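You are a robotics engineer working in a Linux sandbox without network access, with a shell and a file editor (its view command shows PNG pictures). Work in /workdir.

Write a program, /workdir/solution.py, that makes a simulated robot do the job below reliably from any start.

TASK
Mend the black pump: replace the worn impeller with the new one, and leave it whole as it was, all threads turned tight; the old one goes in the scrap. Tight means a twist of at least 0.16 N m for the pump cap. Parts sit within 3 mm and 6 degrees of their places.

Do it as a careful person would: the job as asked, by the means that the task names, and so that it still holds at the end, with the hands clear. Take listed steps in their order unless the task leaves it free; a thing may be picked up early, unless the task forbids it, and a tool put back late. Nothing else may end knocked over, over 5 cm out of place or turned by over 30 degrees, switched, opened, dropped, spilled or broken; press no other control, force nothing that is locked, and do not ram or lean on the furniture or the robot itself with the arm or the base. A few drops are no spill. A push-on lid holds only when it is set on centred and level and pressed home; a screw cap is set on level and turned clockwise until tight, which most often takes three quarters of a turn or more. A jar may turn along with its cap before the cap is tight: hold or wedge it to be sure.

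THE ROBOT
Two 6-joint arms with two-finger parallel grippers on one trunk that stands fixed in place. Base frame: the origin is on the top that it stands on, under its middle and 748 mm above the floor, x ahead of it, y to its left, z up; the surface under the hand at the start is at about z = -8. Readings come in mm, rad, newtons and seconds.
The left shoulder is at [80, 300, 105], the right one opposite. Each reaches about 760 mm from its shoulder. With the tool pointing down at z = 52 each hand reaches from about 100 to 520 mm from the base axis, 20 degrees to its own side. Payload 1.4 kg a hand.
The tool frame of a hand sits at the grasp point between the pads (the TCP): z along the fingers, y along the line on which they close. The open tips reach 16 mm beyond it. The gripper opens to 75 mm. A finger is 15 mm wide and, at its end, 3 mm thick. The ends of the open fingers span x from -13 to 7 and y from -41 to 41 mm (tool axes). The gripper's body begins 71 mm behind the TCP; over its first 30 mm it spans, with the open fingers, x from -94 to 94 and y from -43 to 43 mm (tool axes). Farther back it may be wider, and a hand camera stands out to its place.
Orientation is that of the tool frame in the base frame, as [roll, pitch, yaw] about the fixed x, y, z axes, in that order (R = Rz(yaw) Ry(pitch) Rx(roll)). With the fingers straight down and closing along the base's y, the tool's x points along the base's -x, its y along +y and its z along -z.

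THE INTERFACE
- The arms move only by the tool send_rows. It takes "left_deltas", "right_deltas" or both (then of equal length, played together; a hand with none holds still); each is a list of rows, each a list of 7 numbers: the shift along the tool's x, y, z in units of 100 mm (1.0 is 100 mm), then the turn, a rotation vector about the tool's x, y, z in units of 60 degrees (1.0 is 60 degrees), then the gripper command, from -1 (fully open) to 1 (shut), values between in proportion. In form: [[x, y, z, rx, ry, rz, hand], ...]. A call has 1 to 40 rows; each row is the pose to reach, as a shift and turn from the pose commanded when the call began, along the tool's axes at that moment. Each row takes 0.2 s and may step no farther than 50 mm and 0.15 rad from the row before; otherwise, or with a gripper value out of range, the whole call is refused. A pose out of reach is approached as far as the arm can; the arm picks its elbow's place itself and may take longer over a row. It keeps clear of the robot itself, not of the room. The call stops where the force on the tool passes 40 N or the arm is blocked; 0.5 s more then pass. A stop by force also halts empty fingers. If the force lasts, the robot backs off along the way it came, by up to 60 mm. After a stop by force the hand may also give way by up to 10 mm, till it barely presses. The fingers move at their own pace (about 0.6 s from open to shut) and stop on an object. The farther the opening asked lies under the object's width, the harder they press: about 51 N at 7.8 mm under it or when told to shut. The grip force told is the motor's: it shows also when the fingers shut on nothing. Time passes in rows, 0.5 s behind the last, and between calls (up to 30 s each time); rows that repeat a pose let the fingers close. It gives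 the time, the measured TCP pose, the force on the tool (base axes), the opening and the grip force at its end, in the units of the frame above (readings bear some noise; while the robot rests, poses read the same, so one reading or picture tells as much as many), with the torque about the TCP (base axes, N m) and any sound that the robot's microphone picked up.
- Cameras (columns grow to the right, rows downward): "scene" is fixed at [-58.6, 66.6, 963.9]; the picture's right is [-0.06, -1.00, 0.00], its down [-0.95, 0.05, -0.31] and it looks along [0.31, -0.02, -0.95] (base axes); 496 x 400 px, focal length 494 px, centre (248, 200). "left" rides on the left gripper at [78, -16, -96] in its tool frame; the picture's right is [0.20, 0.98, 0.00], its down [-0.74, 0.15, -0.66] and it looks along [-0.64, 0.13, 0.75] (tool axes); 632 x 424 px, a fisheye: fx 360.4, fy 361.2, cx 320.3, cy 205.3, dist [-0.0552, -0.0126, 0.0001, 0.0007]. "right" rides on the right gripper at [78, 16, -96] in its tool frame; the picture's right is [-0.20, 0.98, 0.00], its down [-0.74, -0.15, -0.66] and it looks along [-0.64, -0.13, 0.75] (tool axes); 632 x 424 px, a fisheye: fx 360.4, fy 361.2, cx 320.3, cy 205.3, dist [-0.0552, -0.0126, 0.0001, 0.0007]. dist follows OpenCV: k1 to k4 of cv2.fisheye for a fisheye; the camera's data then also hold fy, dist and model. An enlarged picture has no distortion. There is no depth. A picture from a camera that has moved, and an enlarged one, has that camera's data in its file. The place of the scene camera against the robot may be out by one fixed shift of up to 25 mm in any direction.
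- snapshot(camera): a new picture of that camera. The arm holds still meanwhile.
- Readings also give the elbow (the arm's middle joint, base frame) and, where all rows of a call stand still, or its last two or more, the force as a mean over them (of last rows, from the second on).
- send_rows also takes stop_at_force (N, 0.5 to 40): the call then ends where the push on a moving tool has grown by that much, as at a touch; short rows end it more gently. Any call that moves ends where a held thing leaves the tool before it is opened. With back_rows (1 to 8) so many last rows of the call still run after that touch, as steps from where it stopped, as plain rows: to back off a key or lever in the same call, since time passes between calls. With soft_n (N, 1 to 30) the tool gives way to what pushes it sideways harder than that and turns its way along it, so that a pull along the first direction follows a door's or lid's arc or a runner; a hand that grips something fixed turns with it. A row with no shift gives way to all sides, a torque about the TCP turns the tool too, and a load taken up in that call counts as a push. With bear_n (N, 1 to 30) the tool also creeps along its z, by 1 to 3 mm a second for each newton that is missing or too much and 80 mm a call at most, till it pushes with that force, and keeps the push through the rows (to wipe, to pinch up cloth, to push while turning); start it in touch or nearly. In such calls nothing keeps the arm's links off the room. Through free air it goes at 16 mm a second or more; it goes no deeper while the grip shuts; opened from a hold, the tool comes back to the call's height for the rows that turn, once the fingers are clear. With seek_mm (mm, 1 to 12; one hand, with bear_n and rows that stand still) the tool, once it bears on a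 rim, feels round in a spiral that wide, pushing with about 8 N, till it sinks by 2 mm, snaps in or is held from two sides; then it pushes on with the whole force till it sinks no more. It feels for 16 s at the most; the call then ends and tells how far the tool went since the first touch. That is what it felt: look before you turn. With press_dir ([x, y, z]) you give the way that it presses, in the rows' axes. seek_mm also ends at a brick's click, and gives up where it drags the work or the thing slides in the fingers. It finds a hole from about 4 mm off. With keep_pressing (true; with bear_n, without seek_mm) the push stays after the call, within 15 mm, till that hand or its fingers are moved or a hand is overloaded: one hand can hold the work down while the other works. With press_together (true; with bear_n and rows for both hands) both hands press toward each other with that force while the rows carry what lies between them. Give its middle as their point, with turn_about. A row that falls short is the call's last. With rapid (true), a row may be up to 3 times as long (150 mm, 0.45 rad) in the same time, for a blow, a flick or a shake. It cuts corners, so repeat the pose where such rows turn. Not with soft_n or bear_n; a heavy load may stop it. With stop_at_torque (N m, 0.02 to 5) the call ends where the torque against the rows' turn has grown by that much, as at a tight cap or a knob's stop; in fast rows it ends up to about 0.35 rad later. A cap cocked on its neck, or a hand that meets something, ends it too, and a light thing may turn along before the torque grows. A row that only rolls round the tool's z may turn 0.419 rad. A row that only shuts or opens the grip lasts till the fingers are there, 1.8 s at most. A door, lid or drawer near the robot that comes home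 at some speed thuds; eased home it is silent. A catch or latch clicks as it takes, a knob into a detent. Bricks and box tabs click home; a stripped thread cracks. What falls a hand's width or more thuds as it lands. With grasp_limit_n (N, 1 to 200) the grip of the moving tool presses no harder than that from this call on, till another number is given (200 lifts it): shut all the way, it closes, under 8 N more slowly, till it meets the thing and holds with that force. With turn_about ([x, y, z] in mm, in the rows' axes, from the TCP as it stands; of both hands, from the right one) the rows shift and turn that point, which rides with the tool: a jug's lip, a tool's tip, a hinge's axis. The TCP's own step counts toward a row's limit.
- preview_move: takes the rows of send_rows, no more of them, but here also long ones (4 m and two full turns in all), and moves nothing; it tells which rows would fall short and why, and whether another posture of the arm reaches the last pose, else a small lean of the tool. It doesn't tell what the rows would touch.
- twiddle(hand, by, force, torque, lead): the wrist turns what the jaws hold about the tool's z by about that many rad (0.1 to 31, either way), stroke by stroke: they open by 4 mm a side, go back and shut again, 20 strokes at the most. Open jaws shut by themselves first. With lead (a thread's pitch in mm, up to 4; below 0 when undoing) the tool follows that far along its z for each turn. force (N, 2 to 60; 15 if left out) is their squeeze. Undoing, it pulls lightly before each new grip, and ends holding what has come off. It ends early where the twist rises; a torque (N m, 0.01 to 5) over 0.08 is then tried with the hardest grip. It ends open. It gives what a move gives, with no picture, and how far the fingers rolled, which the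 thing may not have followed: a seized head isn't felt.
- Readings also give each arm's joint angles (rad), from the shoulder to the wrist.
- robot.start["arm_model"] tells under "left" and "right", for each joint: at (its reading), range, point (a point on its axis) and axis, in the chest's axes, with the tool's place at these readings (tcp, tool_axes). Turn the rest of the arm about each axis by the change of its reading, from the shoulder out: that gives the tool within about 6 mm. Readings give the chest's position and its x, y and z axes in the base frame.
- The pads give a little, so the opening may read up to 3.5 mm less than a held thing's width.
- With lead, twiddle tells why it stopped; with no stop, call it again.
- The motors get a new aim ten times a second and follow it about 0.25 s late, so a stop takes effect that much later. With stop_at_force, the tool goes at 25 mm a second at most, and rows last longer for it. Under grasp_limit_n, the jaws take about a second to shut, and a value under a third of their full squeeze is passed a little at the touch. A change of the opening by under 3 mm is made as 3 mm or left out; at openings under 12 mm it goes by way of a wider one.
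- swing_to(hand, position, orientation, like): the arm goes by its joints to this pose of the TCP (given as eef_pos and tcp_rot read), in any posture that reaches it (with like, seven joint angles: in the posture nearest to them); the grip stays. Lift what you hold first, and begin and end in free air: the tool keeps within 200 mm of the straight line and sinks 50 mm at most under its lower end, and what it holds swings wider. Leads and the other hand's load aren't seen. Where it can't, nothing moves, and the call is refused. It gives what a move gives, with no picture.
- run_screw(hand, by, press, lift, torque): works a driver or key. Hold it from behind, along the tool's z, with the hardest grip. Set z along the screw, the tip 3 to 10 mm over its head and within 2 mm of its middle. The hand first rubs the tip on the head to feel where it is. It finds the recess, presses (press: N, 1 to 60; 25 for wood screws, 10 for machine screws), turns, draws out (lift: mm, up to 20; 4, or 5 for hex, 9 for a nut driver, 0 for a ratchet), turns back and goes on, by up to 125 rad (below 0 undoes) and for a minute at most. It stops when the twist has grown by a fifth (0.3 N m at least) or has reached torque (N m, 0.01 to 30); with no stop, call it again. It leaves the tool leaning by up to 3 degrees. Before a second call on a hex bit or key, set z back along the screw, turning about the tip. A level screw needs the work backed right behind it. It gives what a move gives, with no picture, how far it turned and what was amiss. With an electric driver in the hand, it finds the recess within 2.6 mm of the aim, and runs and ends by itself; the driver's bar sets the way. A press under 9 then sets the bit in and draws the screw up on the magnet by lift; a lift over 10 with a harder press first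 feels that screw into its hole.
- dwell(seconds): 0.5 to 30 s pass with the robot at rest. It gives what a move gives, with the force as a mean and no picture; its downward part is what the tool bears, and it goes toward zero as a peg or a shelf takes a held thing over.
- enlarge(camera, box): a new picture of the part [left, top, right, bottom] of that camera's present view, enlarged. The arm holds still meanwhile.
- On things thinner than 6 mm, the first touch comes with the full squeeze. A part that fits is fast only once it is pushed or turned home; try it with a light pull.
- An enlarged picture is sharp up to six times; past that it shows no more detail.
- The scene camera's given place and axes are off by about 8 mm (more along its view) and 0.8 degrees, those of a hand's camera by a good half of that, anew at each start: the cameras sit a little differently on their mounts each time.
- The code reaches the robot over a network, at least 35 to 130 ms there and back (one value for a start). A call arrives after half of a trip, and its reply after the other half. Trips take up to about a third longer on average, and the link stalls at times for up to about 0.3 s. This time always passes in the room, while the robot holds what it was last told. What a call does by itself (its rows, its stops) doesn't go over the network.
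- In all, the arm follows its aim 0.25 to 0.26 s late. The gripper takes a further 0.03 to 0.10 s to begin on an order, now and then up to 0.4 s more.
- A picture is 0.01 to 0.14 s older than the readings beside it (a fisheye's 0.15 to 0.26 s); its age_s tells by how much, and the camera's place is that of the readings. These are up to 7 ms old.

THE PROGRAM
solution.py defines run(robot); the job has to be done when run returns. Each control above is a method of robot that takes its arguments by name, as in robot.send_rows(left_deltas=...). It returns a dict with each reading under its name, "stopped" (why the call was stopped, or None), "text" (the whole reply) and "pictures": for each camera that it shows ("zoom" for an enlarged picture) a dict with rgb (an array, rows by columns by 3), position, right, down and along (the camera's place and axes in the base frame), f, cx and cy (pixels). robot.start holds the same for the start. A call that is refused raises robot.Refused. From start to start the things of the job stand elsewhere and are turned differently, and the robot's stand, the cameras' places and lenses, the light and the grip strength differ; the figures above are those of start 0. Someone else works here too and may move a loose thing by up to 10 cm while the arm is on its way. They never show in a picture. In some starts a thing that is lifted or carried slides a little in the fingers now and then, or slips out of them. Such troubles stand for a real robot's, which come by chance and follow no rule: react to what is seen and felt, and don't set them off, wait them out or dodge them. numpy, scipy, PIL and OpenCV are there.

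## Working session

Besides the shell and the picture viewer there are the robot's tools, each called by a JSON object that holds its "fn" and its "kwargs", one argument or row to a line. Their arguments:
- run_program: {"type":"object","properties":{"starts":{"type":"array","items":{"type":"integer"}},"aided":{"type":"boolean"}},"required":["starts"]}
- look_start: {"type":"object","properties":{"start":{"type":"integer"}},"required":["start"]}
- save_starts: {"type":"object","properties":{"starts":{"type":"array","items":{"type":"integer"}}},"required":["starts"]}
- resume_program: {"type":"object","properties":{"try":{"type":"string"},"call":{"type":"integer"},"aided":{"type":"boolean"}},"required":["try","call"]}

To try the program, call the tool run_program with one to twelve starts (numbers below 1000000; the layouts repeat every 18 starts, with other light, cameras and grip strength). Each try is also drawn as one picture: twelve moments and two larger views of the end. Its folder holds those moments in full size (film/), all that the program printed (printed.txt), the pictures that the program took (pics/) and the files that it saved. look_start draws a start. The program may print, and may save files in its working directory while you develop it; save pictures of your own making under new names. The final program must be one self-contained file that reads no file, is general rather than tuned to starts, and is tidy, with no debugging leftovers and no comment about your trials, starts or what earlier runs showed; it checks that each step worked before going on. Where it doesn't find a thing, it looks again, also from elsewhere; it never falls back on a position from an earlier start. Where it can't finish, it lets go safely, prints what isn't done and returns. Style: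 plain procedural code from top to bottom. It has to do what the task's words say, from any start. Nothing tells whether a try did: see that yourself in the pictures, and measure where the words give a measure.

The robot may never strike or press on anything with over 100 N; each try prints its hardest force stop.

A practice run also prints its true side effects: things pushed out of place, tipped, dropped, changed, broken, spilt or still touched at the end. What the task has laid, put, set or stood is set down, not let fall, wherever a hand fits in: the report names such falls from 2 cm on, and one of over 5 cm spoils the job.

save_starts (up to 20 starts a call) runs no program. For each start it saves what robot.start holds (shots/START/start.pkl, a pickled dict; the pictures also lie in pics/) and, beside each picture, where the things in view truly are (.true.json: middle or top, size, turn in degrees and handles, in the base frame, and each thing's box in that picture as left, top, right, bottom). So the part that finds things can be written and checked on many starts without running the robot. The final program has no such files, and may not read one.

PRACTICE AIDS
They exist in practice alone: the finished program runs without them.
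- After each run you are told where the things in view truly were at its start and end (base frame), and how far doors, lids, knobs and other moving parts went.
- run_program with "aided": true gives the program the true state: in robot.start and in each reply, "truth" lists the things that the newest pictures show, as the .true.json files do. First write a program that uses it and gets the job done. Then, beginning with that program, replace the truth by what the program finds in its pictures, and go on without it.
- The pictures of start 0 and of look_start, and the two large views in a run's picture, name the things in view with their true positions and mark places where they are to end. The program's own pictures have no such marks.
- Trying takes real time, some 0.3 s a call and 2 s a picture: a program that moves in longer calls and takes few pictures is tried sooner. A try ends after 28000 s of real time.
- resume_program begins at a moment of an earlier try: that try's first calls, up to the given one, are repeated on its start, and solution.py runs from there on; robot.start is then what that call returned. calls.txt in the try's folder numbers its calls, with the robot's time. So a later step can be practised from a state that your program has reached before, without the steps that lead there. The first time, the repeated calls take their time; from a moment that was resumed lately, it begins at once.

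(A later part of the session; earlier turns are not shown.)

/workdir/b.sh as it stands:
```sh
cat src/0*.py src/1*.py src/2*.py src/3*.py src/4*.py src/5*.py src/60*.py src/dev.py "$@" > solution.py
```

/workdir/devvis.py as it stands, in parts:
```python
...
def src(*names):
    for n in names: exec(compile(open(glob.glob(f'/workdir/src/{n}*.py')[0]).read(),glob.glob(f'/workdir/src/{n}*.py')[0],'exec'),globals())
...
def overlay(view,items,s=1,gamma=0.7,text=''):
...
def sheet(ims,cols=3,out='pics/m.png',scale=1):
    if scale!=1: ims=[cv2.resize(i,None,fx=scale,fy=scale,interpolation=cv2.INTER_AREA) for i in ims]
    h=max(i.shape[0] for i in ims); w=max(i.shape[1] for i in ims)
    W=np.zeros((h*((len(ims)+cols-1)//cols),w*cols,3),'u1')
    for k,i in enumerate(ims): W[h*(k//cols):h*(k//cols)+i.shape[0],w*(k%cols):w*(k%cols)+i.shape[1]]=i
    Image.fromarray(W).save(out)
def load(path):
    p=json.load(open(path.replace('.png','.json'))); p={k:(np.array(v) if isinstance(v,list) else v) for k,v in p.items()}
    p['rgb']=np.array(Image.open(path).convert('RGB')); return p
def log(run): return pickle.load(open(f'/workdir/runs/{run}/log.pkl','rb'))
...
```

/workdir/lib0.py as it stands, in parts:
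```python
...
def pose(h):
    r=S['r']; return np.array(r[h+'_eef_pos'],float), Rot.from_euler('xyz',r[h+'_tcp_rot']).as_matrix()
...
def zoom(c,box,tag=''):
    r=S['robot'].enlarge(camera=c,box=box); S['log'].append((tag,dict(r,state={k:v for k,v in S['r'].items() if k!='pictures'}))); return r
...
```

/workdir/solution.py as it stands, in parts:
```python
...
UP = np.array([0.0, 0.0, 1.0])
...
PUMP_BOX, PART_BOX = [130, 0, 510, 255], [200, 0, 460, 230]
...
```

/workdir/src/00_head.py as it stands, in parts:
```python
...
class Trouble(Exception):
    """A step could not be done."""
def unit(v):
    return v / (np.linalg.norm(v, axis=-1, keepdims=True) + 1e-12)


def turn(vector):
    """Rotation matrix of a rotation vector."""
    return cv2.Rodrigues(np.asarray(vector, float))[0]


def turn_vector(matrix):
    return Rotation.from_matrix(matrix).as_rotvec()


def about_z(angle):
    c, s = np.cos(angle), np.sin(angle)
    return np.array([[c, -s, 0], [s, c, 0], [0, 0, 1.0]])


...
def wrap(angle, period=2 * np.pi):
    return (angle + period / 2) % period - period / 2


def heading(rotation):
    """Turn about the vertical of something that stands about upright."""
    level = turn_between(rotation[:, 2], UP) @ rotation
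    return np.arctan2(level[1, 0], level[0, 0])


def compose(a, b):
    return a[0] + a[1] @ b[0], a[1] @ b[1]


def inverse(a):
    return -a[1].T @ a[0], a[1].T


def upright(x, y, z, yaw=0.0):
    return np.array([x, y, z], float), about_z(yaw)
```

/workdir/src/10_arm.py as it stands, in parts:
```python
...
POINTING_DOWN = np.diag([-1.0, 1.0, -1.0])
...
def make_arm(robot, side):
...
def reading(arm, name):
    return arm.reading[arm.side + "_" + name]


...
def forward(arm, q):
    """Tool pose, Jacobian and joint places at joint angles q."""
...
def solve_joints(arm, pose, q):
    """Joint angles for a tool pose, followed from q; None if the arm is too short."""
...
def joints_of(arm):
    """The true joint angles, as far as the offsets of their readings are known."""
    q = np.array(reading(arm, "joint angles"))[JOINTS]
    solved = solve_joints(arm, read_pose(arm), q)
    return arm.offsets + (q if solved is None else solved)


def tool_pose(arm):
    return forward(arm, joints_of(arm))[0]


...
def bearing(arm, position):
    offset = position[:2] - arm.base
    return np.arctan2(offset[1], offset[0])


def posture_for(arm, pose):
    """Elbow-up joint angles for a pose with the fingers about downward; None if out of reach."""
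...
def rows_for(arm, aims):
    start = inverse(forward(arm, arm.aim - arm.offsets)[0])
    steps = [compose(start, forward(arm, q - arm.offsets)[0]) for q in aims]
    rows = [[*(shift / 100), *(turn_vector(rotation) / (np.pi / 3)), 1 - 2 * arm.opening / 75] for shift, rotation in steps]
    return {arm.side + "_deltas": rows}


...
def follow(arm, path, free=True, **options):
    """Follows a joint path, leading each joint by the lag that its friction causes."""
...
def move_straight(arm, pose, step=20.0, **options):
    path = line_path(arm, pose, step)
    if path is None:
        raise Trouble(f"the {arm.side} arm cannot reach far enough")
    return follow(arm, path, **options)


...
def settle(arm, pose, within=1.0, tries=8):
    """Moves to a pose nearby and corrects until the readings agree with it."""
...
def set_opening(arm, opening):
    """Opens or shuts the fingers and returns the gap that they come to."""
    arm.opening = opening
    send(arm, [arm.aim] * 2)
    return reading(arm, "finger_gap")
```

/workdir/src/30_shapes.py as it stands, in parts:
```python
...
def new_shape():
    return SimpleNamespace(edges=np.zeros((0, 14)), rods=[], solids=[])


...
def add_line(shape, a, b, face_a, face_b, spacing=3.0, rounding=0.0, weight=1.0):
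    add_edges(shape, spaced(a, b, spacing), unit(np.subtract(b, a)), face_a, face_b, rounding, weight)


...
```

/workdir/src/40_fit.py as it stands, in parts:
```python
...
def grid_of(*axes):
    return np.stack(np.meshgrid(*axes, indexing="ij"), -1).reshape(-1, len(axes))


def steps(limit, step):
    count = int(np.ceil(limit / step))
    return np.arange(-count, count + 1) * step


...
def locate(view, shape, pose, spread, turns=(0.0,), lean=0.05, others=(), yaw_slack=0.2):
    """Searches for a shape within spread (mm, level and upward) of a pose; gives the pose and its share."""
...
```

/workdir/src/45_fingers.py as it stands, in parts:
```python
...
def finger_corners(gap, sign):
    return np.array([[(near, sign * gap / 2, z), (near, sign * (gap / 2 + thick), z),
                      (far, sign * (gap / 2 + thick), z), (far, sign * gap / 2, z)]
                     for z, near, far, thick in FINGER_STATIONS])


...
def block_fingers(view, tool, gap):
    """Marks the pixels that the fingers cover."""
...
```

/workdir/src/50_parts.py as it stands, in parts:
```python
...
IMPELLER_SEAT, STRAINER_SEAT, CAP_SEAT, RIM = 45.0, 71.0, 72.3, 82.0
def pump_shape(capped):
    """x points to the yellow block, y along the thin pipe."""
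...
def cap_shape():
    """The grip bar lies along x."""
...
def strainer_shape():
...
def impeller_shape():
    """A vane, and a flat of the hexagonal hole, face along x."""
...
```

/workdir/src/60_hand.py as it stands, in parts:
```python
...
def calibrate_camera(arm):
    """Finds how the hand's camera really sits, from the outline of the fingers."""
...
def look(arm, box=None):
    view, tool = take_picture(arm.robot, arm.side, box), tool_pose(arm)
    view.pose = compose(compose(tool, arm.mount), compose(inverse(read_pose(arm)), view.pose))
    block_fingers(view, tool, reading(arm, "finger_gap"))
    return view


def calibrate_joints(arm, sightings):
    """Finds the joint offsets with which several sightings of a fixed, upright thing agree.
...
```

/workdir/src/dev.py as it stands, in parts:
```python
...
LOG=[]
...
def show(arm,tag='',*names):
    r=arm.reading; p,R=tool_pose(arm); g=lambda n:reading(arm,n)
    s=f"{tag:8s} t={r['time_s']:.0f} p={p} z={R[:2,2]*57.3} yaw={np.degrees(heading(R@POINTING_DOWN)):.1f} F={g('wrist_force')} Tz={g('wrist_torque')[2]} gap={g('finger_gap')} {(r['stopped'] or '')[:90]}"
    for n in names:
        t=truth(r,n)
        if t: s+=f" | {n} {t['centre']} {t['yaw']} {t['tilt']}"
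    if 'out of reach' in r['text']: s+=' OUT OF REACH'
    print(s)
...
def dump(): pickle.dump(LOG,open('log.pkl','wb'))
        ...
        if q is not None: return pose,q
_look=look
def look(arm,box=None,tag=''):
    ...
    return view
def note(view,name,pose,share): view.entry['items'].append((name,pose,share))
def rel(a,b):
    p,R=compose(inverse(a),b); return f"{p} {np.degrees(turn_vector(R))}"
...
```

View /workdir/pics/m.png

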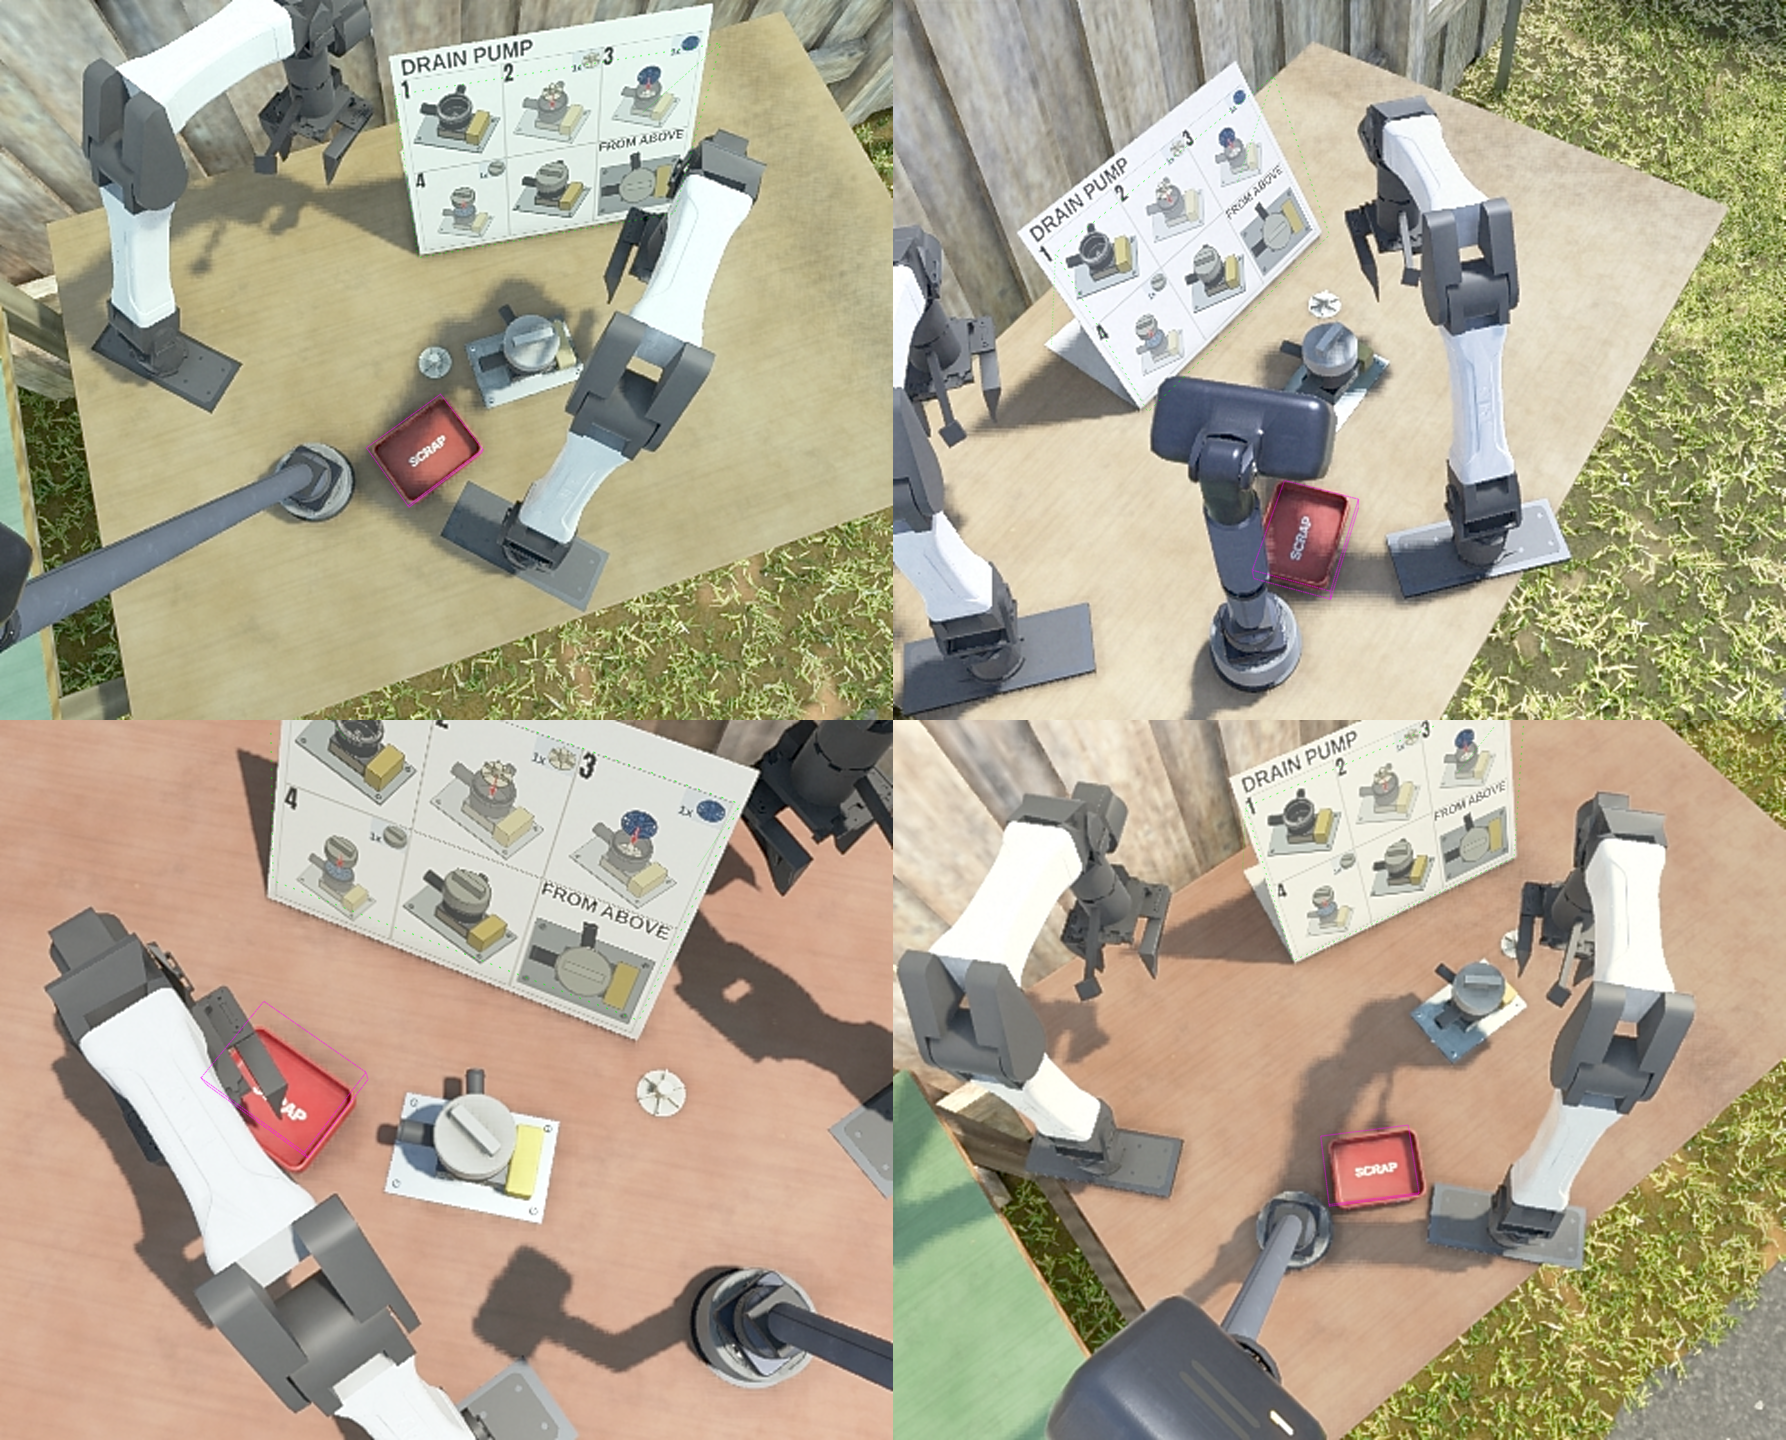

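```bash
cd /workdir && cat >> src/50_parts.py <<'E'
def tray_shape():
    shape = new_shape()
    for half_x, half_y, level in ((65, 50, 25), (61, 46, 25), (57, 42, 3)):
        for sign in (1, -1):
            add_line(shape, (10 - half_x, sign * half_y, level), (half_x - 10, sign * half_y, level), UP, UP)
            add_line(shape, (sign * half_x, 10 - half_y, level), (sign * half_x, half_y - 10, level), UP, UP)
    shape.solids.append(("box", np.eye(3), np.array([-60.0, -45, 0]), np.array([60.0, 45, 2])))
    return shape


def leaflet_shape():
    """A ruled sheet that leans back toward +y."""
    shape, frame = new_shape(), turn([-0.47, 0, 0])
    front, foot = -frame[:, 1], np.array([0, -96.5, 0])
    for x in (-210, -68, 68, 210):
        add_line(shape, foot + frame @ (x, 0, 0), foot + frame @ (x, 0, 297 if abs(x) > 200 else 254), front, front, 8)
    for z in (0, 130, 254, 297):
        add_line(shape, foot + frame @ (-210, 0, z), foot + frame @ (210, 0, z), front, front, 8)
    shape.solids.append(("box", frame, foot @ frame + (-210, 0.5, 0), foot @ frame + (210, 60, 297)))
    shape.solids.append(("box", np.eye(3), np.array([-210.0, -60, 0]), np.array([210.0, 96, 60])))
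    return shape


def make_thing(name, shape, radius, period=0.0, grip=0.0, width=0.0, opening=0.0):
    """period is the turn after which it looks the same; grip is the height of the TCP when a hand holds it."""
    return SimpleNamespace(name=name, shape=shape, radius=radius, period=period, grip=grip, width=width,
                           opening=opening, pose=None)


def make_cell(robot):
    cell = SimpleNamespace(
        robot=robot, arms=[make_arm(robot, side) for side in ("left", "right")], table=-4.0,
        pump=make_thing("pump", pump_shape(capped=True), 85, 2 * np.pi),
        tray=make_thing("scrap tray", tray_shape(), 75, np.pi),
        leaflet=make_thing("leaflet", leaflet_shape(), 0, 2 * np.pi),
        cap=make_thing("cap", cap_shape(), 37, np.pi, 44, 12.8, 34),
        strainer=make_thing("strainer", strainer_shape(), 31, 0.0, 24.5, 13, 26),
        worn=make_thing("worn impeller", impeller_shape(), 24, np.pi / 3, 30, 15.6, 25),
        new=make_thing("new impeller", impeller_shape(), 24, np.pi / 3, 30, 15.6, 28))
    cell.things = [cell.pump, cell.tray, cell.leaflet, cell.cap, cell.strainer, cell.worn, cell.new]
    return cell


E
cat > src/55_routes.py <<'E'
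# ---------------------------------------------------------------- keeping clear

SAFE_GAP = 24.0
HAND_BODY = np.vstack([grid_of(np.linspace(-94, 100, 8), (-43, -15, 15, 43), (-71, -115)),
                       grid_of((-90, -44, 10), (-45, 0, 45), (-160, -220))])


def distance_to(thing, points):
    local, distances = (points - thing.pose[0]) @ thing.pose[1], []
    for kind, *solid in thing.shape.solids:
        if kind == "box":
            frame, low, high = solid
            beyond = np.maximum(low - local @ frame, local @ frame - high)
        else:
            axis, centre, low, high, radius, _ = solid
            along, across = (local - centre)[:, axis], np.linalg.norm(np.delete(local - centre, axis, 1), axis=1)
            beyond = np.c_[np.maximum(low - along, along - high), across - radius]
        distances.append(np.linalg.norm(np.maximum(beyond, 0), axis=1))
    return np.min(distances, axis=0)


def hand_points(arm):
    """Points on the hand and on what it holds, in the tool frame."""
    points = [HAND_BODY] + [finger_corners(arm.opening, sign).reshape(-1, 3) for sign in (1, -1)]
    if arm.held:
        points.append(arm.held.shape.edges[::12, :3] @ arm.hold[1].T + arm.hold[0])
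    return np.vstack(points)


def clearance(cell, arm, poses, ignore=()):
    """The smallest gap between the hand and the things around it, over some tool poses."""
    local = hand_points(arm)
    points = np.vstack([local @ axes.T + position for position, axes in poses])
    things = [t for t in cell.things if t.pose and t is not arm.held and all(t is not other for other in ignore)]
    return min([distance_to(thing, points).min() for thing in things] + [np.inf])


def hand_pose(arm, position, roll=0.0, lean=0.0):
    """Fingers down, rolled from the arm's own direction, then leaning away from its base."""
    return np.array(position, float), about_z(bearing(arm, position)) @ turn([0, -lean, 0]) @ about_z(roll) @ POINTING_DOWN


def lean_to_reach(arm, pose):
    """Joint angles for a pose, leaning the hand outward as little as is needed; None if no lean helps."""
    axis = about_z(bearing(arm, pose[0])) @ [0, -1, 0]
    postures = (posture_for(arm, (pose[0], turn(axis * lean) @ pose[1])) for lean in np.arange(0, 0.9, 0.06))
    return next((q for q in postures if q is not None), None)


def passes_own_body(arm, q):
    return "every row is in reach" in arm.robot.preview_move(**rows_for(arm, [q]))["text"]


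def joint_path(stops):
    return [q for a, b in zip(stops, stops[1:])
            for q in np.linspace(a, b, int(np.max(np.abs(b - a) / [0.08, 0.08, 0.09, 0.1, 0.1, 0.12])) + 2)[1:]]


def route_stop(arm, q, height, radius):
    """The posture q, raised to a height and drawn in to a radius."""
    position, axes = forward(arm, q)[0]
    offset = position[:2] - arm.base
    if position[2] >= height and np.linalg.norm(offset) <= radius:
        return q
    moved = np.r_[arm.base + unit(offset) * min(radius, np.linalg.norm(offset)), max(position[2], height)]
    return lean_to_reach(arm, (moved, axes))


def travel(cell, arm, pose):
    """Takes the hand to a pose by the lowest route that keeps clear of everything known."""
    start, goal = joints_of(arm), lean_to_reach(arm, pose)
    if goal is None:
        raise Trouble(f"the {arm.side} arm cannot reach far enough")
    wanted = min(SAFE_GAP, clearance(cell, arm, [forward(arm, q)[0] for q in (start, goal)])) - 3
    routes = []
    for radius, height in grid_of((1000, 300, 220), cell.table + np.array([70, 100, 135, 165, 195])):
        stops = [route_stop(arm, q, height, r) for q, r in ((start, 1000), (start, radius), (goal, radius), (goal, 1000))]
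        if any(q is None for q in stops):
            continue
        near = np.linalg.norm(forward(arm, start)[0][0] - forward(arm, goal)[0][0]) < 70 and not routes
        path = joint_path([start, goal] if near else [start, *stops, goal])
        routes.append((min(wanted, clearance(cell, arm, [forward(arm, q)[0] for q in path])), path))
        if routes[-1][0] >= wanted:
            break
    gap, path = max(routes, key=lambda route: route[0], default=(0, None))
    if path is None or gap < min(wanted, 8):
        raise Trouble(f"no clear way for the {arm.side} arm")
    return follow(arm, path)


def park(cell, arm):
    outward = about_z(0.9 if arm.side == "left" else -0.9) @ [200, 0, 0]
    travel(cell, arm, hand_pose(arm, np.r_[arm.base, 165] + outward))


E
cat > e13.py <<'E'
def from_truth(cell,r):
    T={t['name']:t for t in r['truth']}
    cell.table=T['leaflet']['foot_top_z'][0]
    for th,n in ((cell.pump,'pump cap'),(cell.tray,'scrap'),(cell.leaflet,'leaflet'),(cell.new,'new impeller')):
        if n in T: th.pose=upright(*T[n]['centre'][:2],cell.table,np.radians(T[n]['yaw']))
    cell.pump.pose=(cell.pump.pose[0],cell.leaflet.pose[1])
def over(thing_pose,thing,yaw,up=0.0):
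    return compose(thing_pose,(about_z(yaw)@[-1.5,0,thing.grip+up],about_z(yaw)@POINTING_DOWN))
def run(robot):
    cell=make_cell(robot); from_truth(cell,robot.start)
    arm=min(cell.arms,key=lambda a:np.linalg.norm(a.base-cell.pump.pose[0][:2]))
    for a in cell.arms: park(cell,a)
    print('calib',calibrate_camera(arm))
    pump=cell.pump; S=[]
    for k,roll in enumerate((0,1.2,-1.2)):
        travel(cell,arm,hand_pose(arm,pump.pose[0]+[0,0,150],roll))
        v=look(arm,PUMP_BOX)
        p,sh=locate(v,pump.shape,pump.pose,(30,10) if k==0 else (12,6),steps(.4 if k==0 else .08,.08)); note(v,'capped',p,sh)
        S.append((joints_of(arm)-arm.offsets,compose(inverse(tool_pose(arm)),p)))
        print(rel(pump.pose,p),round(sh,2)); pump.pose=calibrate_joints(arm,S)
    print(np.degrees(arm.offsets),pump.pose[0])
    cap=cell.cap; cap.pose,sh=locate(v,cap.shape,compose(compose(tool_pose(arm),S[-1][1]),upright(0,0,CAP_SEAT)),(1,1),np.arange(0,np.pi,.06),lean=.005)
    bar=heading(cap.pose[1]); b=bearing(arm,pump.pose[0]); z=cap.pose[0][2]
    set_opening(arm,cap.opening)
    for stroke in range(7):
        r0=wrap(bar-b+1.9-np.pi/2,np.pi)-1.9+np.pi/2
        if r0>1.0: r0=max(r0-np.pi,-1.95)
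        r1=min(r0+np.pi,1.9); r1=r0+np.pi if r0<-1.3 else 1.55
        at=lambda r,up=0: over(upright(*pump.pose[0][:2],z,0),cap,b+r,up)
        travel(cell,arm,at(r0,24)); settle(arm,at(r0,24),1.5,3)
        v=look(arm,PUMP_BOX); p,sh=locate(v,pump.shape,pump.pose,(4,3)); pump.pose=(p[0]+p[1][:,2]*100-[0,0,100],about_z(heading(p[1])))
        c,sh=locate(v,cap.shape,compose(p,upright(0,0,CAP_SEAT+2,b+r0-heading(p[1]))),(1,5),steps(.3,.06),lean=.005); z=c[0][2]
        print('cap',rel(p,c),np.degrees(wrap(heading(c[1])-b-r0,np.pi)),round(sh,2))
        settle(arm,at(r0),1.5,3); arm.aim=joints_of(arm); set_opening(arm,0); show(arm,'grip')
        path=[]; q=joints_of(arm); n=int((r1-r0)/.11)+1
        for r in np.linspace(r0,r1,n+1)[1:]:
            q=solve_joints(arm,at(r,(r-r0)*3/2/np.pi),q); path.append(q)
        follow(arm,path,free=False); show(arm,'turned','pump cap'); bar=b+r1
        p0,R=tool_pose(arm); move_straight(arm,(p0+[0,0,9],R),free=False); show(arm,'pull','pump cap')
        if tool_pose(arm)[0][2]-p0[2]>4: break
        arm.aim=joints_of(arm); set_opening(arm,cap.opening); move_straight(arm,at(r1,25))
    p0,R=tool_pose(arm); move_straight(arm,(p0+[0,0,20],R)); show(arm,'off','pump cap')
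    look(arm,PUMP_BOX,'held cap')
    dump()
E
sh b.sh e13.py
```

```text
(no output)
```

{"fn": "run_program", "kwargs": {
  "starts": [8],
  "aided": true
}}

```text
start 8: the program ran to its end; ended at 203 s after 132 calls; force stops 0; side effects: pump cap is still touched; picture: runs/017_start8/film.png
truly, at the start (base frame, mm): new impeller middle [242.0, -56.0, 8.0], turned 75.0 degrees; pump cap middle [281.0, 121.0, 89.0], turned -130.0 degrees; scrap tray top [441.0, 334.0, 0.0], turned -156.0 degrees; scrap middle [441.0, 334.0, 8.0], turned -156.0 degrees; leaflet middle [529.0, -59.0, 128.0], turned -120.0 degrees
truly, at the end (base frame, mm): new impeller middle [242.0, -56.0, 8.0], turned 75.0 degrees; pump cap middle [281.0, 121.0, 94.0], turned 64.0 degrees; scrap tray top [441.0, 334.0, 0.0], turned -156.0 degrees; scrap middle [441.0, 334.0, 8.0], turned -156.0 degrees; leaflet middle [529.0, -59.0, 128.0], turned -120.0 degrees
p=12.2  | pump cap [281.0, 121.0, 92.0] -142.0 0
pull     t=70 p=[309.1 107.6 104.3] z=[-0.  -1.9] yaw=46.5 F=[-6.3, 4.1, -4.7] Tz=0.09 gap=12.2  | pump cap [281.0, 121.0, 92.0] -142.0 0
cap [ 0.1  0.1 68. ] [ 0.1  0.  -1.6] 3.1805041483693275 0.2
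grip     t=87 p=[305.2 119.1 104.5] z=[ 1.2 -0.5] yaw=-131.4 F=[-5.1, -1.0, 22.2] Tz=0.02 gap=12.2 
turned   t=94 p=[312.6 113.1 102.6] z=[ 2.6 -1.8] yaw=46.7 F=[2.0, -2.1, 27.7] Tz=-0.09 gap=12.6  | pump cap [281.0, 121.0, 94.0] 38.0 0
pull     t=95 p=[313.8 112.2 105.6] z=[ 3.  -2.1] yaw=47.3 F=[-4.0, -0.3, 12.0] Tz=0.12 gap=12.6  | pump cap [281.0, 121.0, 94.0] 39.0 0
cap [ 1.   1.  78.2] [-0.1  0.1 13.7] 18.08527749749343 0.17
grip     t=112 p=[318.  131.  105.3] z=[4.1 4.6] yaw=-131.5 F=[0.6, 7.9, 11.1] Tz=-0.13 gap=12.2 
turned   t=120 p=[294.   96.6 105.5] z=[-2.2 -4.7] yaw=45.5 F=[5.6, 4.9, 23.8] Tz=-0.02 gap=12.2  | pump cap [281.0, 121.0, 94.0] 37.0 0
pull     t=120 p=[293.6  96.4 105.9] z=[-2.7 -4.8] yaw=45.2 F=[-1.6, 8.5, 10.7] Tz=0.22 gap=12.2  | pump cap [281.0, 121.0, 94.0] 37.0 0
cap [ 0.2 -0.1 80.1] [-0.1  0.   9.6] 13.607284977158498 0.17
grip     t=138 p=[294.  124.3 105.6] z=[-2.4  2.5] yaw=-131.8 F=[-5.7, 4.0, 16.4] Tz=0.07 gap=0.0 
turned   t=145 p=[320.   98.2 107.5] z=[ 4.1 -5.2] yaw=41.9 F=[-0.4, 12.0, 22.7] Tz=-0.18 gap=0.0  | pump cap [281.0, 121.0, 95.0] -148.0 0
pull     t=146 p=[323.6  83.5 108.7] z=[ 4.2 -8.7] yaw=39.6 F=[-6.9, 7.4, 2.5] Tz=0.22 gap=0.0  | pump cap [281.0, 121.0, 95.0] -163.0 0
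cap [-0.6  1.4 78.6] [-0.1 -0.   4.1] 8.118771190498055 0.1
grip     t=165 p=[316.3 141.2 105.9] z=[2.4 5.1] yaw=-131.0 F=[-7.5, 6.2, 18.5] Tz=-0.22 gap=0.0 
turned   t=172 p=[342.9 104.5 104.5] z=[ 8.2 -4. ] yaw=44.7 F=[-2.6, 3.4, 19.2] Tz=-0.1 gap=0.0  | pump cap [281.0, 121.0, 92.0] -149.0 0
pull     t=173 p=[354.7  96.5 106.1] z=[11.1 -5.9] yaw=43.1 F=[-5.9, 3.5, -0.2] Tz=0.1 gap=0.0  | pump cap [281.0, 121.0, 92.0] -150.0 0
cap [-0.2 -0.4 72. ] [-0.  -0.  15.3] 19.154129683125014 0.2
grip     t=192 p=[327.6 118.6 104.8] z=[7.3 1.5] yaw=-130.7 F=[1.6, 0.3, 16.4] Tz=-0.09 gap=0.0 
turned   t=199 p=[286.8 120.5 101.3] z=[-3.  -0.8] yaw=50.2 F=[4.6, 2.4, 26.2] Tz=0.05 gap=0.0  | pump cap [281.0, 121.0, 94.0] 51.0 0
pull     t=200 p=[286.6 119.7 104.9] z=[-3. -1.] yaw=52.1 F=[4.9, 0.8, 9.6] Tz=-0.11 gap=0.0  | pump cap [281.0, 121.0, 94.0] 53.0 0
off      t=202 p=[274.9 125.7 106.3] z=[-7.8  4.2] yaw=48.2 F=[0.1, 3.4, 4.6] Tz=0.11 gap=34.0  | pump cap [281.0, 121.0, 94.0] 64.0 0 OUT OF REACH
```

```bash
cd /workdir && head -14 runs/017_start8/printed.txt | cut -c1-200; cat >> devvis.py <<'E'
src('50')
SH=dict(capped=pump_shape(True),pump=pump_shape(False),imp=impeller_shape(),cap=cap_shape(),strainer=strainer_shape(),tray=tray_shape(),leaflet=leaflet_shape())
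SH.update({'new impeller':SH['imp'],'worn impeller':SH['imp'],'scrap tray':SH['tray']})
def logview(e):
    v=make_view(e['pic'])
    if 'pose' in e: v.pose=e['pose']
    if e.get('side'): block_fingers(v,e['tool'],e['gap'])
    return v
def looks(run,idx=None,cols=4,scale=.7,out='pics/m.png',s=1):
    L=log(run); idx=range(len(L)) if idx is None else idx
    sheet([overlay(logview(L[i]),[(SH[n],p) for n,p,sh in L[i]['items']],s=s,text=f"{i%len(L)} {L[i]['tag']} "+' '.join(f'{n} {sh:.2f}' for n,p,sh in L[i]['items'])) for i in idx],cols,out,scale)
E
python - <<'E'
s=open('/workdir/src/dev.py').read()
old=s[s.index('_look=look'):s.index('def note')]
s=s.replace(old,'''_look=look; _make_view=make_view
def make_view(p):
    v=_make_view(p); v.entry=dict(tag='',pic=p,items=[]); LOG.append(v.entry); return v
def look(arm,box=None,tag=''):
    v=_look(arm,box)
    v.entry.update(tag=tag,side=arm.side,tool=tool_pose(arm),pose=v.pose,q=joints_of(arm),gap=reading(arm,'finger_gap'),truth=arm.reading.get('truth'),t=arm.reading['time_s'])
    return v
''')
open('/workdir/src/dev.py','w').write(s)
E
grep -n "_look=look" -A10 src/dev.py | head -5
```

```text
calib 0.5932168107774428
[ -9.9 -10.5   1.3] [-3.3  0.  -7. ] 0.62
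[  1.3 -20.7  -1.3] [-3.8 -0.5  1. ] 0.62
[-12.4 -10.1  -9.3] [-0.8 -0.2 -6.6] 0.32
[ 0.1  1.6 -0.6 -6.1  0.6  6.3] [302.1 117.6 -13.5]
cap [-0.3  0.  72.6] [ 0.  -0.1 -6. ] -0.2556821762442129 0.17
grip     t=38 p=[306.1 120.3 102.5] z=[ 0.9 -1. ] yaw=-126.9 F=[-2.0, -6.5, 10.5] Tz=1.05 gap=14.3 
turned   t=45 p=[312.9 112.  102.3] z=[ 2.4 -1.9] yaw=46.4 F=[0.6, -6.1, 9.1] Tz=-0.12 gap=12.2  | pump cap [281.0, 121.0, 91.0] 38.0 0
pull     t=46 p=[313.  111.4 103.3] z=[ 2.3 -2. ] yaw=47.3 F=[-6.0, -2.6, -2.3] Tz=0.04 gap=12.2  | pump cap [281.0, 121.0, 91.0] 39.0 0
cap [-0.2 -0.4 78.7] [-0.   0.  15.9] 21.818488058498332 0.17
grip     t=63 p=[306.9 120.7 104. ] z=[-0.   1.5] yaw=-131.3 F=[-2.6, 2.8, 5.1] Tz=-0.07 gap=12.6 
turned   t=70 p=[308.9 107.7 103.8] z=[ 0.2 -1.9] yaw=46.4 F=[5.8, 2.2, 8.7] Tz=-0.05 gap=12.2  | pump cap [281.0, 121.0, 92.0] -142.0 0
pull     t=70 p=[309.1 107.6 104.3] z=[-0.  -1.9] yaw=46.5 F=[-6.3, 4.1, -4.7] Tz=0.09 gap=12.2  | pump cap [281.0, 121.0, 92.0] -142.0 0
cap [ 0.1  0.1 68. ] [ 0.1  0.  -1.6] 3.1805041483693275 0.2
32:_look=look; _make_view=make_view
33-def make_view(p):
34-    v=_make_view(p); v.entry=dict(tag='',pic=p,items=[]); LOG.append(v.entry); return v
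35-def look(arm,box=None,tag=''):
36-    v=_look(arm,box)
```

```bash
cd /workdir && cat > t.py <<'E'
from devvis import *
L=log('017_start8'); print(L[0]['mount'][0],np.degrees(turn_vector(L[0]['mount'][1])))
F=sorted(glob.glob('runs/017_start8/pics/*zoom.png'))[:2]
ims=[overlay(make_view(load(f)),[]) for f in F]
for e in L[:4]:
    v=make_view(e['pic']); print(v.pose[0],e['tool'][0]); block_fingers(v,e['tool'],e['gap'])
    ims.append(overlay(v,[]))
sheet(ims,3,scale=.8)
E
python t.py
```

```text
[ 2.9  -4.82 -0.65] [ 0.11 -0.01 -0.18]
[208.7 155.2 239.3] [278.1 118.8 142.7]
[230.7  73.6 244.4] [295.15 125.09 148.12]
[313.  193.8 241.5] [283.57 119.98 148.94]
[339.2 193.1 218.8] [303.16 118.84 117.76]
```

View /workdir/pics/m.png

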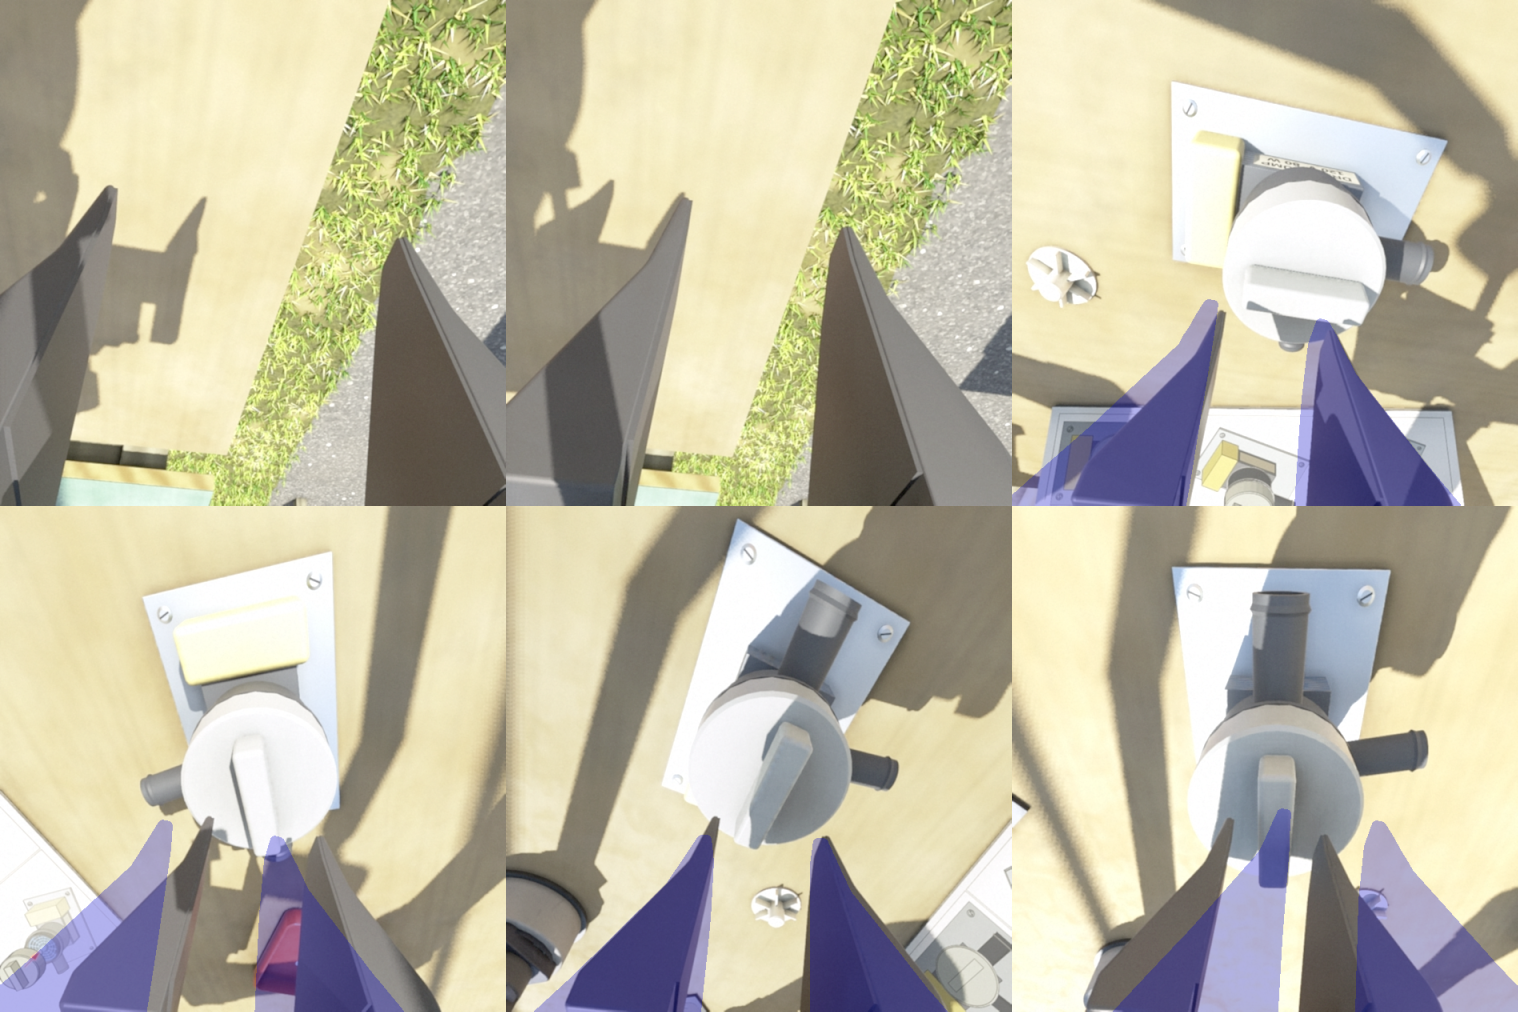

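```bash
cd /workdir && sh b.sh e13.py
```

```text
(no output)
```

{"fn": "run_program", "kwargs": {
  "starts": [8],
  "aided": true
}}

```text
start 8: the program ran to its end; ended at 168 s after 108 calls; force stops 0; side effects: pump cap is still touched; picture: runs/018_start8/film.png
truly, at the start (base frame, mm): new impeller middle [242.0, -56.0, 8.0], turned 75.0 degrees; pump cap middle [281.0, 121.0, 89.0], turned -130.0 degrees; scrap tray top [441.0, 334.0, 0.0], turned -156.0 degrees; scrap middle [441.0, 334.0, 8.0], turned -156.0 degrees; leaflet middle [529.0, -59.0, 128.0], turned -120.0 degrees
truly, at the end (base frame, mm): new impeller middle [242.0, -56.0, 8.0], turned 75.0 degrees; coin strainer middle [281.0, 121.0, 77.0], turned -130.0 degrees; pump cap middle [291.0, 122.0, 131.0], turned -135.0 degrees; worn impeller middle [281.0, 121.0, 53.0], turned -130.0 degrees; scrap tray top [441.0, 334.0, 0.0], turned -156.0 degrees; leaflet middle [529.0, -59.0, 128.0], turned -120.0 degrees; scrap middle [441.0, 334.0, 8.0], turned -156.0 degrees
 | pump cap [281.0, 121.0, 91.0] 43.0 0
pull     t=45 p=[293.5 124.2 119.2] z=[ 0.9 -0.2] yaw=45.3 F=[-3.1, -2.7, -5.9] Tz=0.1 gap=12.2  | pump cap [281.0, 121.0, 91.0] 44.0 0
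cap [ 0.   0.  72.3] [ 0.  -0.1 -6.2] -2.177275025724853 0.67
grip     t=62 p=[295.9 126.8 117. ] z=[-0.2  0.4] yaw=-132.6 F=[-1.1, 3.2, 0.5] Tz=0.02 gap=12.2 
turned   t=69 p=[293.2 122.5 118. ] z=[-0.7 -0.5] yaw=45.1 F=[4.3, -1.0, 1.9] Tz=-0.09 gap=11.9  | pump cap [281.0, 121.0, 92.0] -136.0 0
pull     t=70 p=[292.5 123.2 118.8] z=[-1.3 -0.1] yaw=45.6 F=[-8.8, 1.3, -10.7] Tz=0.07 gap=11.9  | pump cap [281.0, 121.0, 92.0] -135.0 0
cap [-0.2 -0.2 73.8] [ 0.1 -0.1 -6.1] -1.7573003486587302 0.66
grip     t=85 p=[295.5 126.3 117.3] z=[-0.4  0.4] yaw=-132.8 F=[-1.3, 0.2, 3.5] Tz=0.01 gap=12.2 
turned   t=92 p=[294.8 124.4 118.5] z=[ 0.6 -0.3] yaw=45.1 F=[2.0, -3.0, 4.5] Tz=-0.14 gap=12.2  | pump cap [281.0, 121.0, 94.0] 44.0 0
pull     t=93 p=[294.5 124.8 118.9] z=[ 0.4 -0.2] yaw=45.7 F=[-5.7, -1.0, -8.6] Tz=0.0 gap=12.2  | pump cap [281.0, 121.0, 94.0] 45.0 0
cap [ 0.4 -0.  76. ] [-0.   0.1 -5.9] -1.858820827792575 0.69
grip     t=110 p=[296.5 126.8 119.5] z=[-0.2 -0.1] yaw=-133.0 F=[-1.9, -0.6, 2.4] Tz=-0.01 gap=12.2 
turned   t=117 p=[295.  124.  120.4] z=[0.2 0. ] yaw=45.9 F=[2.9, -2.9, 4.8] Tz=-0.09 gap=11.9  | pump cap [281.0, 121.0, 95.0] -136.0 0
pull     t=118 p=[294.  124.5 121. ] z=[-0.1  0.1] yaw=46.3 F=[-5.7, 0.4, -8.9] Tz=-0.03 gap=11.9  | pump cap [281.0, 121.0, 95.0] -135.0 0
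cap [ 0.5 -0.  77.3] [ 0.   0.1 -5.7] -1.7629843748950311 0.66
grip     t=135 p=[296.8 127.5 119.7] z=[0.3 0.5] yaw=-132.6 F=[-0.6, 1.1, 0.3] Tz=-0.12 gap=12.2 
turned   t=142 p=[292.5 121.8 119.7] z=[-0.4 -0.5] yaw=46.5 F=[2.7, -1.2, 2.3] Tz=-0.03 gap=12.2  | pump cap [281.0, 120.0, 96.0] 45.0 1
pull     t=143 p=[292.  121.9 122.9] z=[-0.7 -0.3] yaw=47.6 F=[-1.7, 0.6, -3.0] Tz=0.01 gap=12.2  | pump cap [281.0, 121.0, 98.0] 46.0 0
cap [ 0.3 -0.  77.4] [-0.   0.1 -3.5] 0.829082545720051 0.67
grip     t=159 p=[297.  127.9 119.9] z=[0.4 0. ] yaw=-132.7 F=[1.5, -3.1, 0.5] Tz=0.08 gap=12.2 
turned   t=166 p=[297.  126.8 125.9] z=[ 1.2 -0.9] yaw=45.7 F=[3.8, -3.2, 0.7] Tz=-0.03 gap=12.2  | pump cap [285.0, 124.0, 102.0] -135.0 2
pull     t=167 p=[300.2 125.8 135.4] z=[ 2.2 -1.4] yaw=46.2 F=[-0.3, -1.1, -2.7] Tz=0.03 gap=12.2  | pump cap [289.0, 123.0, 112.0] -135.0 3
off      t=168 p=[303.5 124.3 155. ] z=[ 3.3 -2. ] yaw=46.0 F=[-2.7, 0.4, -3.8] Tz=0.06 gap=12.2  | pump cap [292.0, 121.0, 131.0] -135.0 4
```

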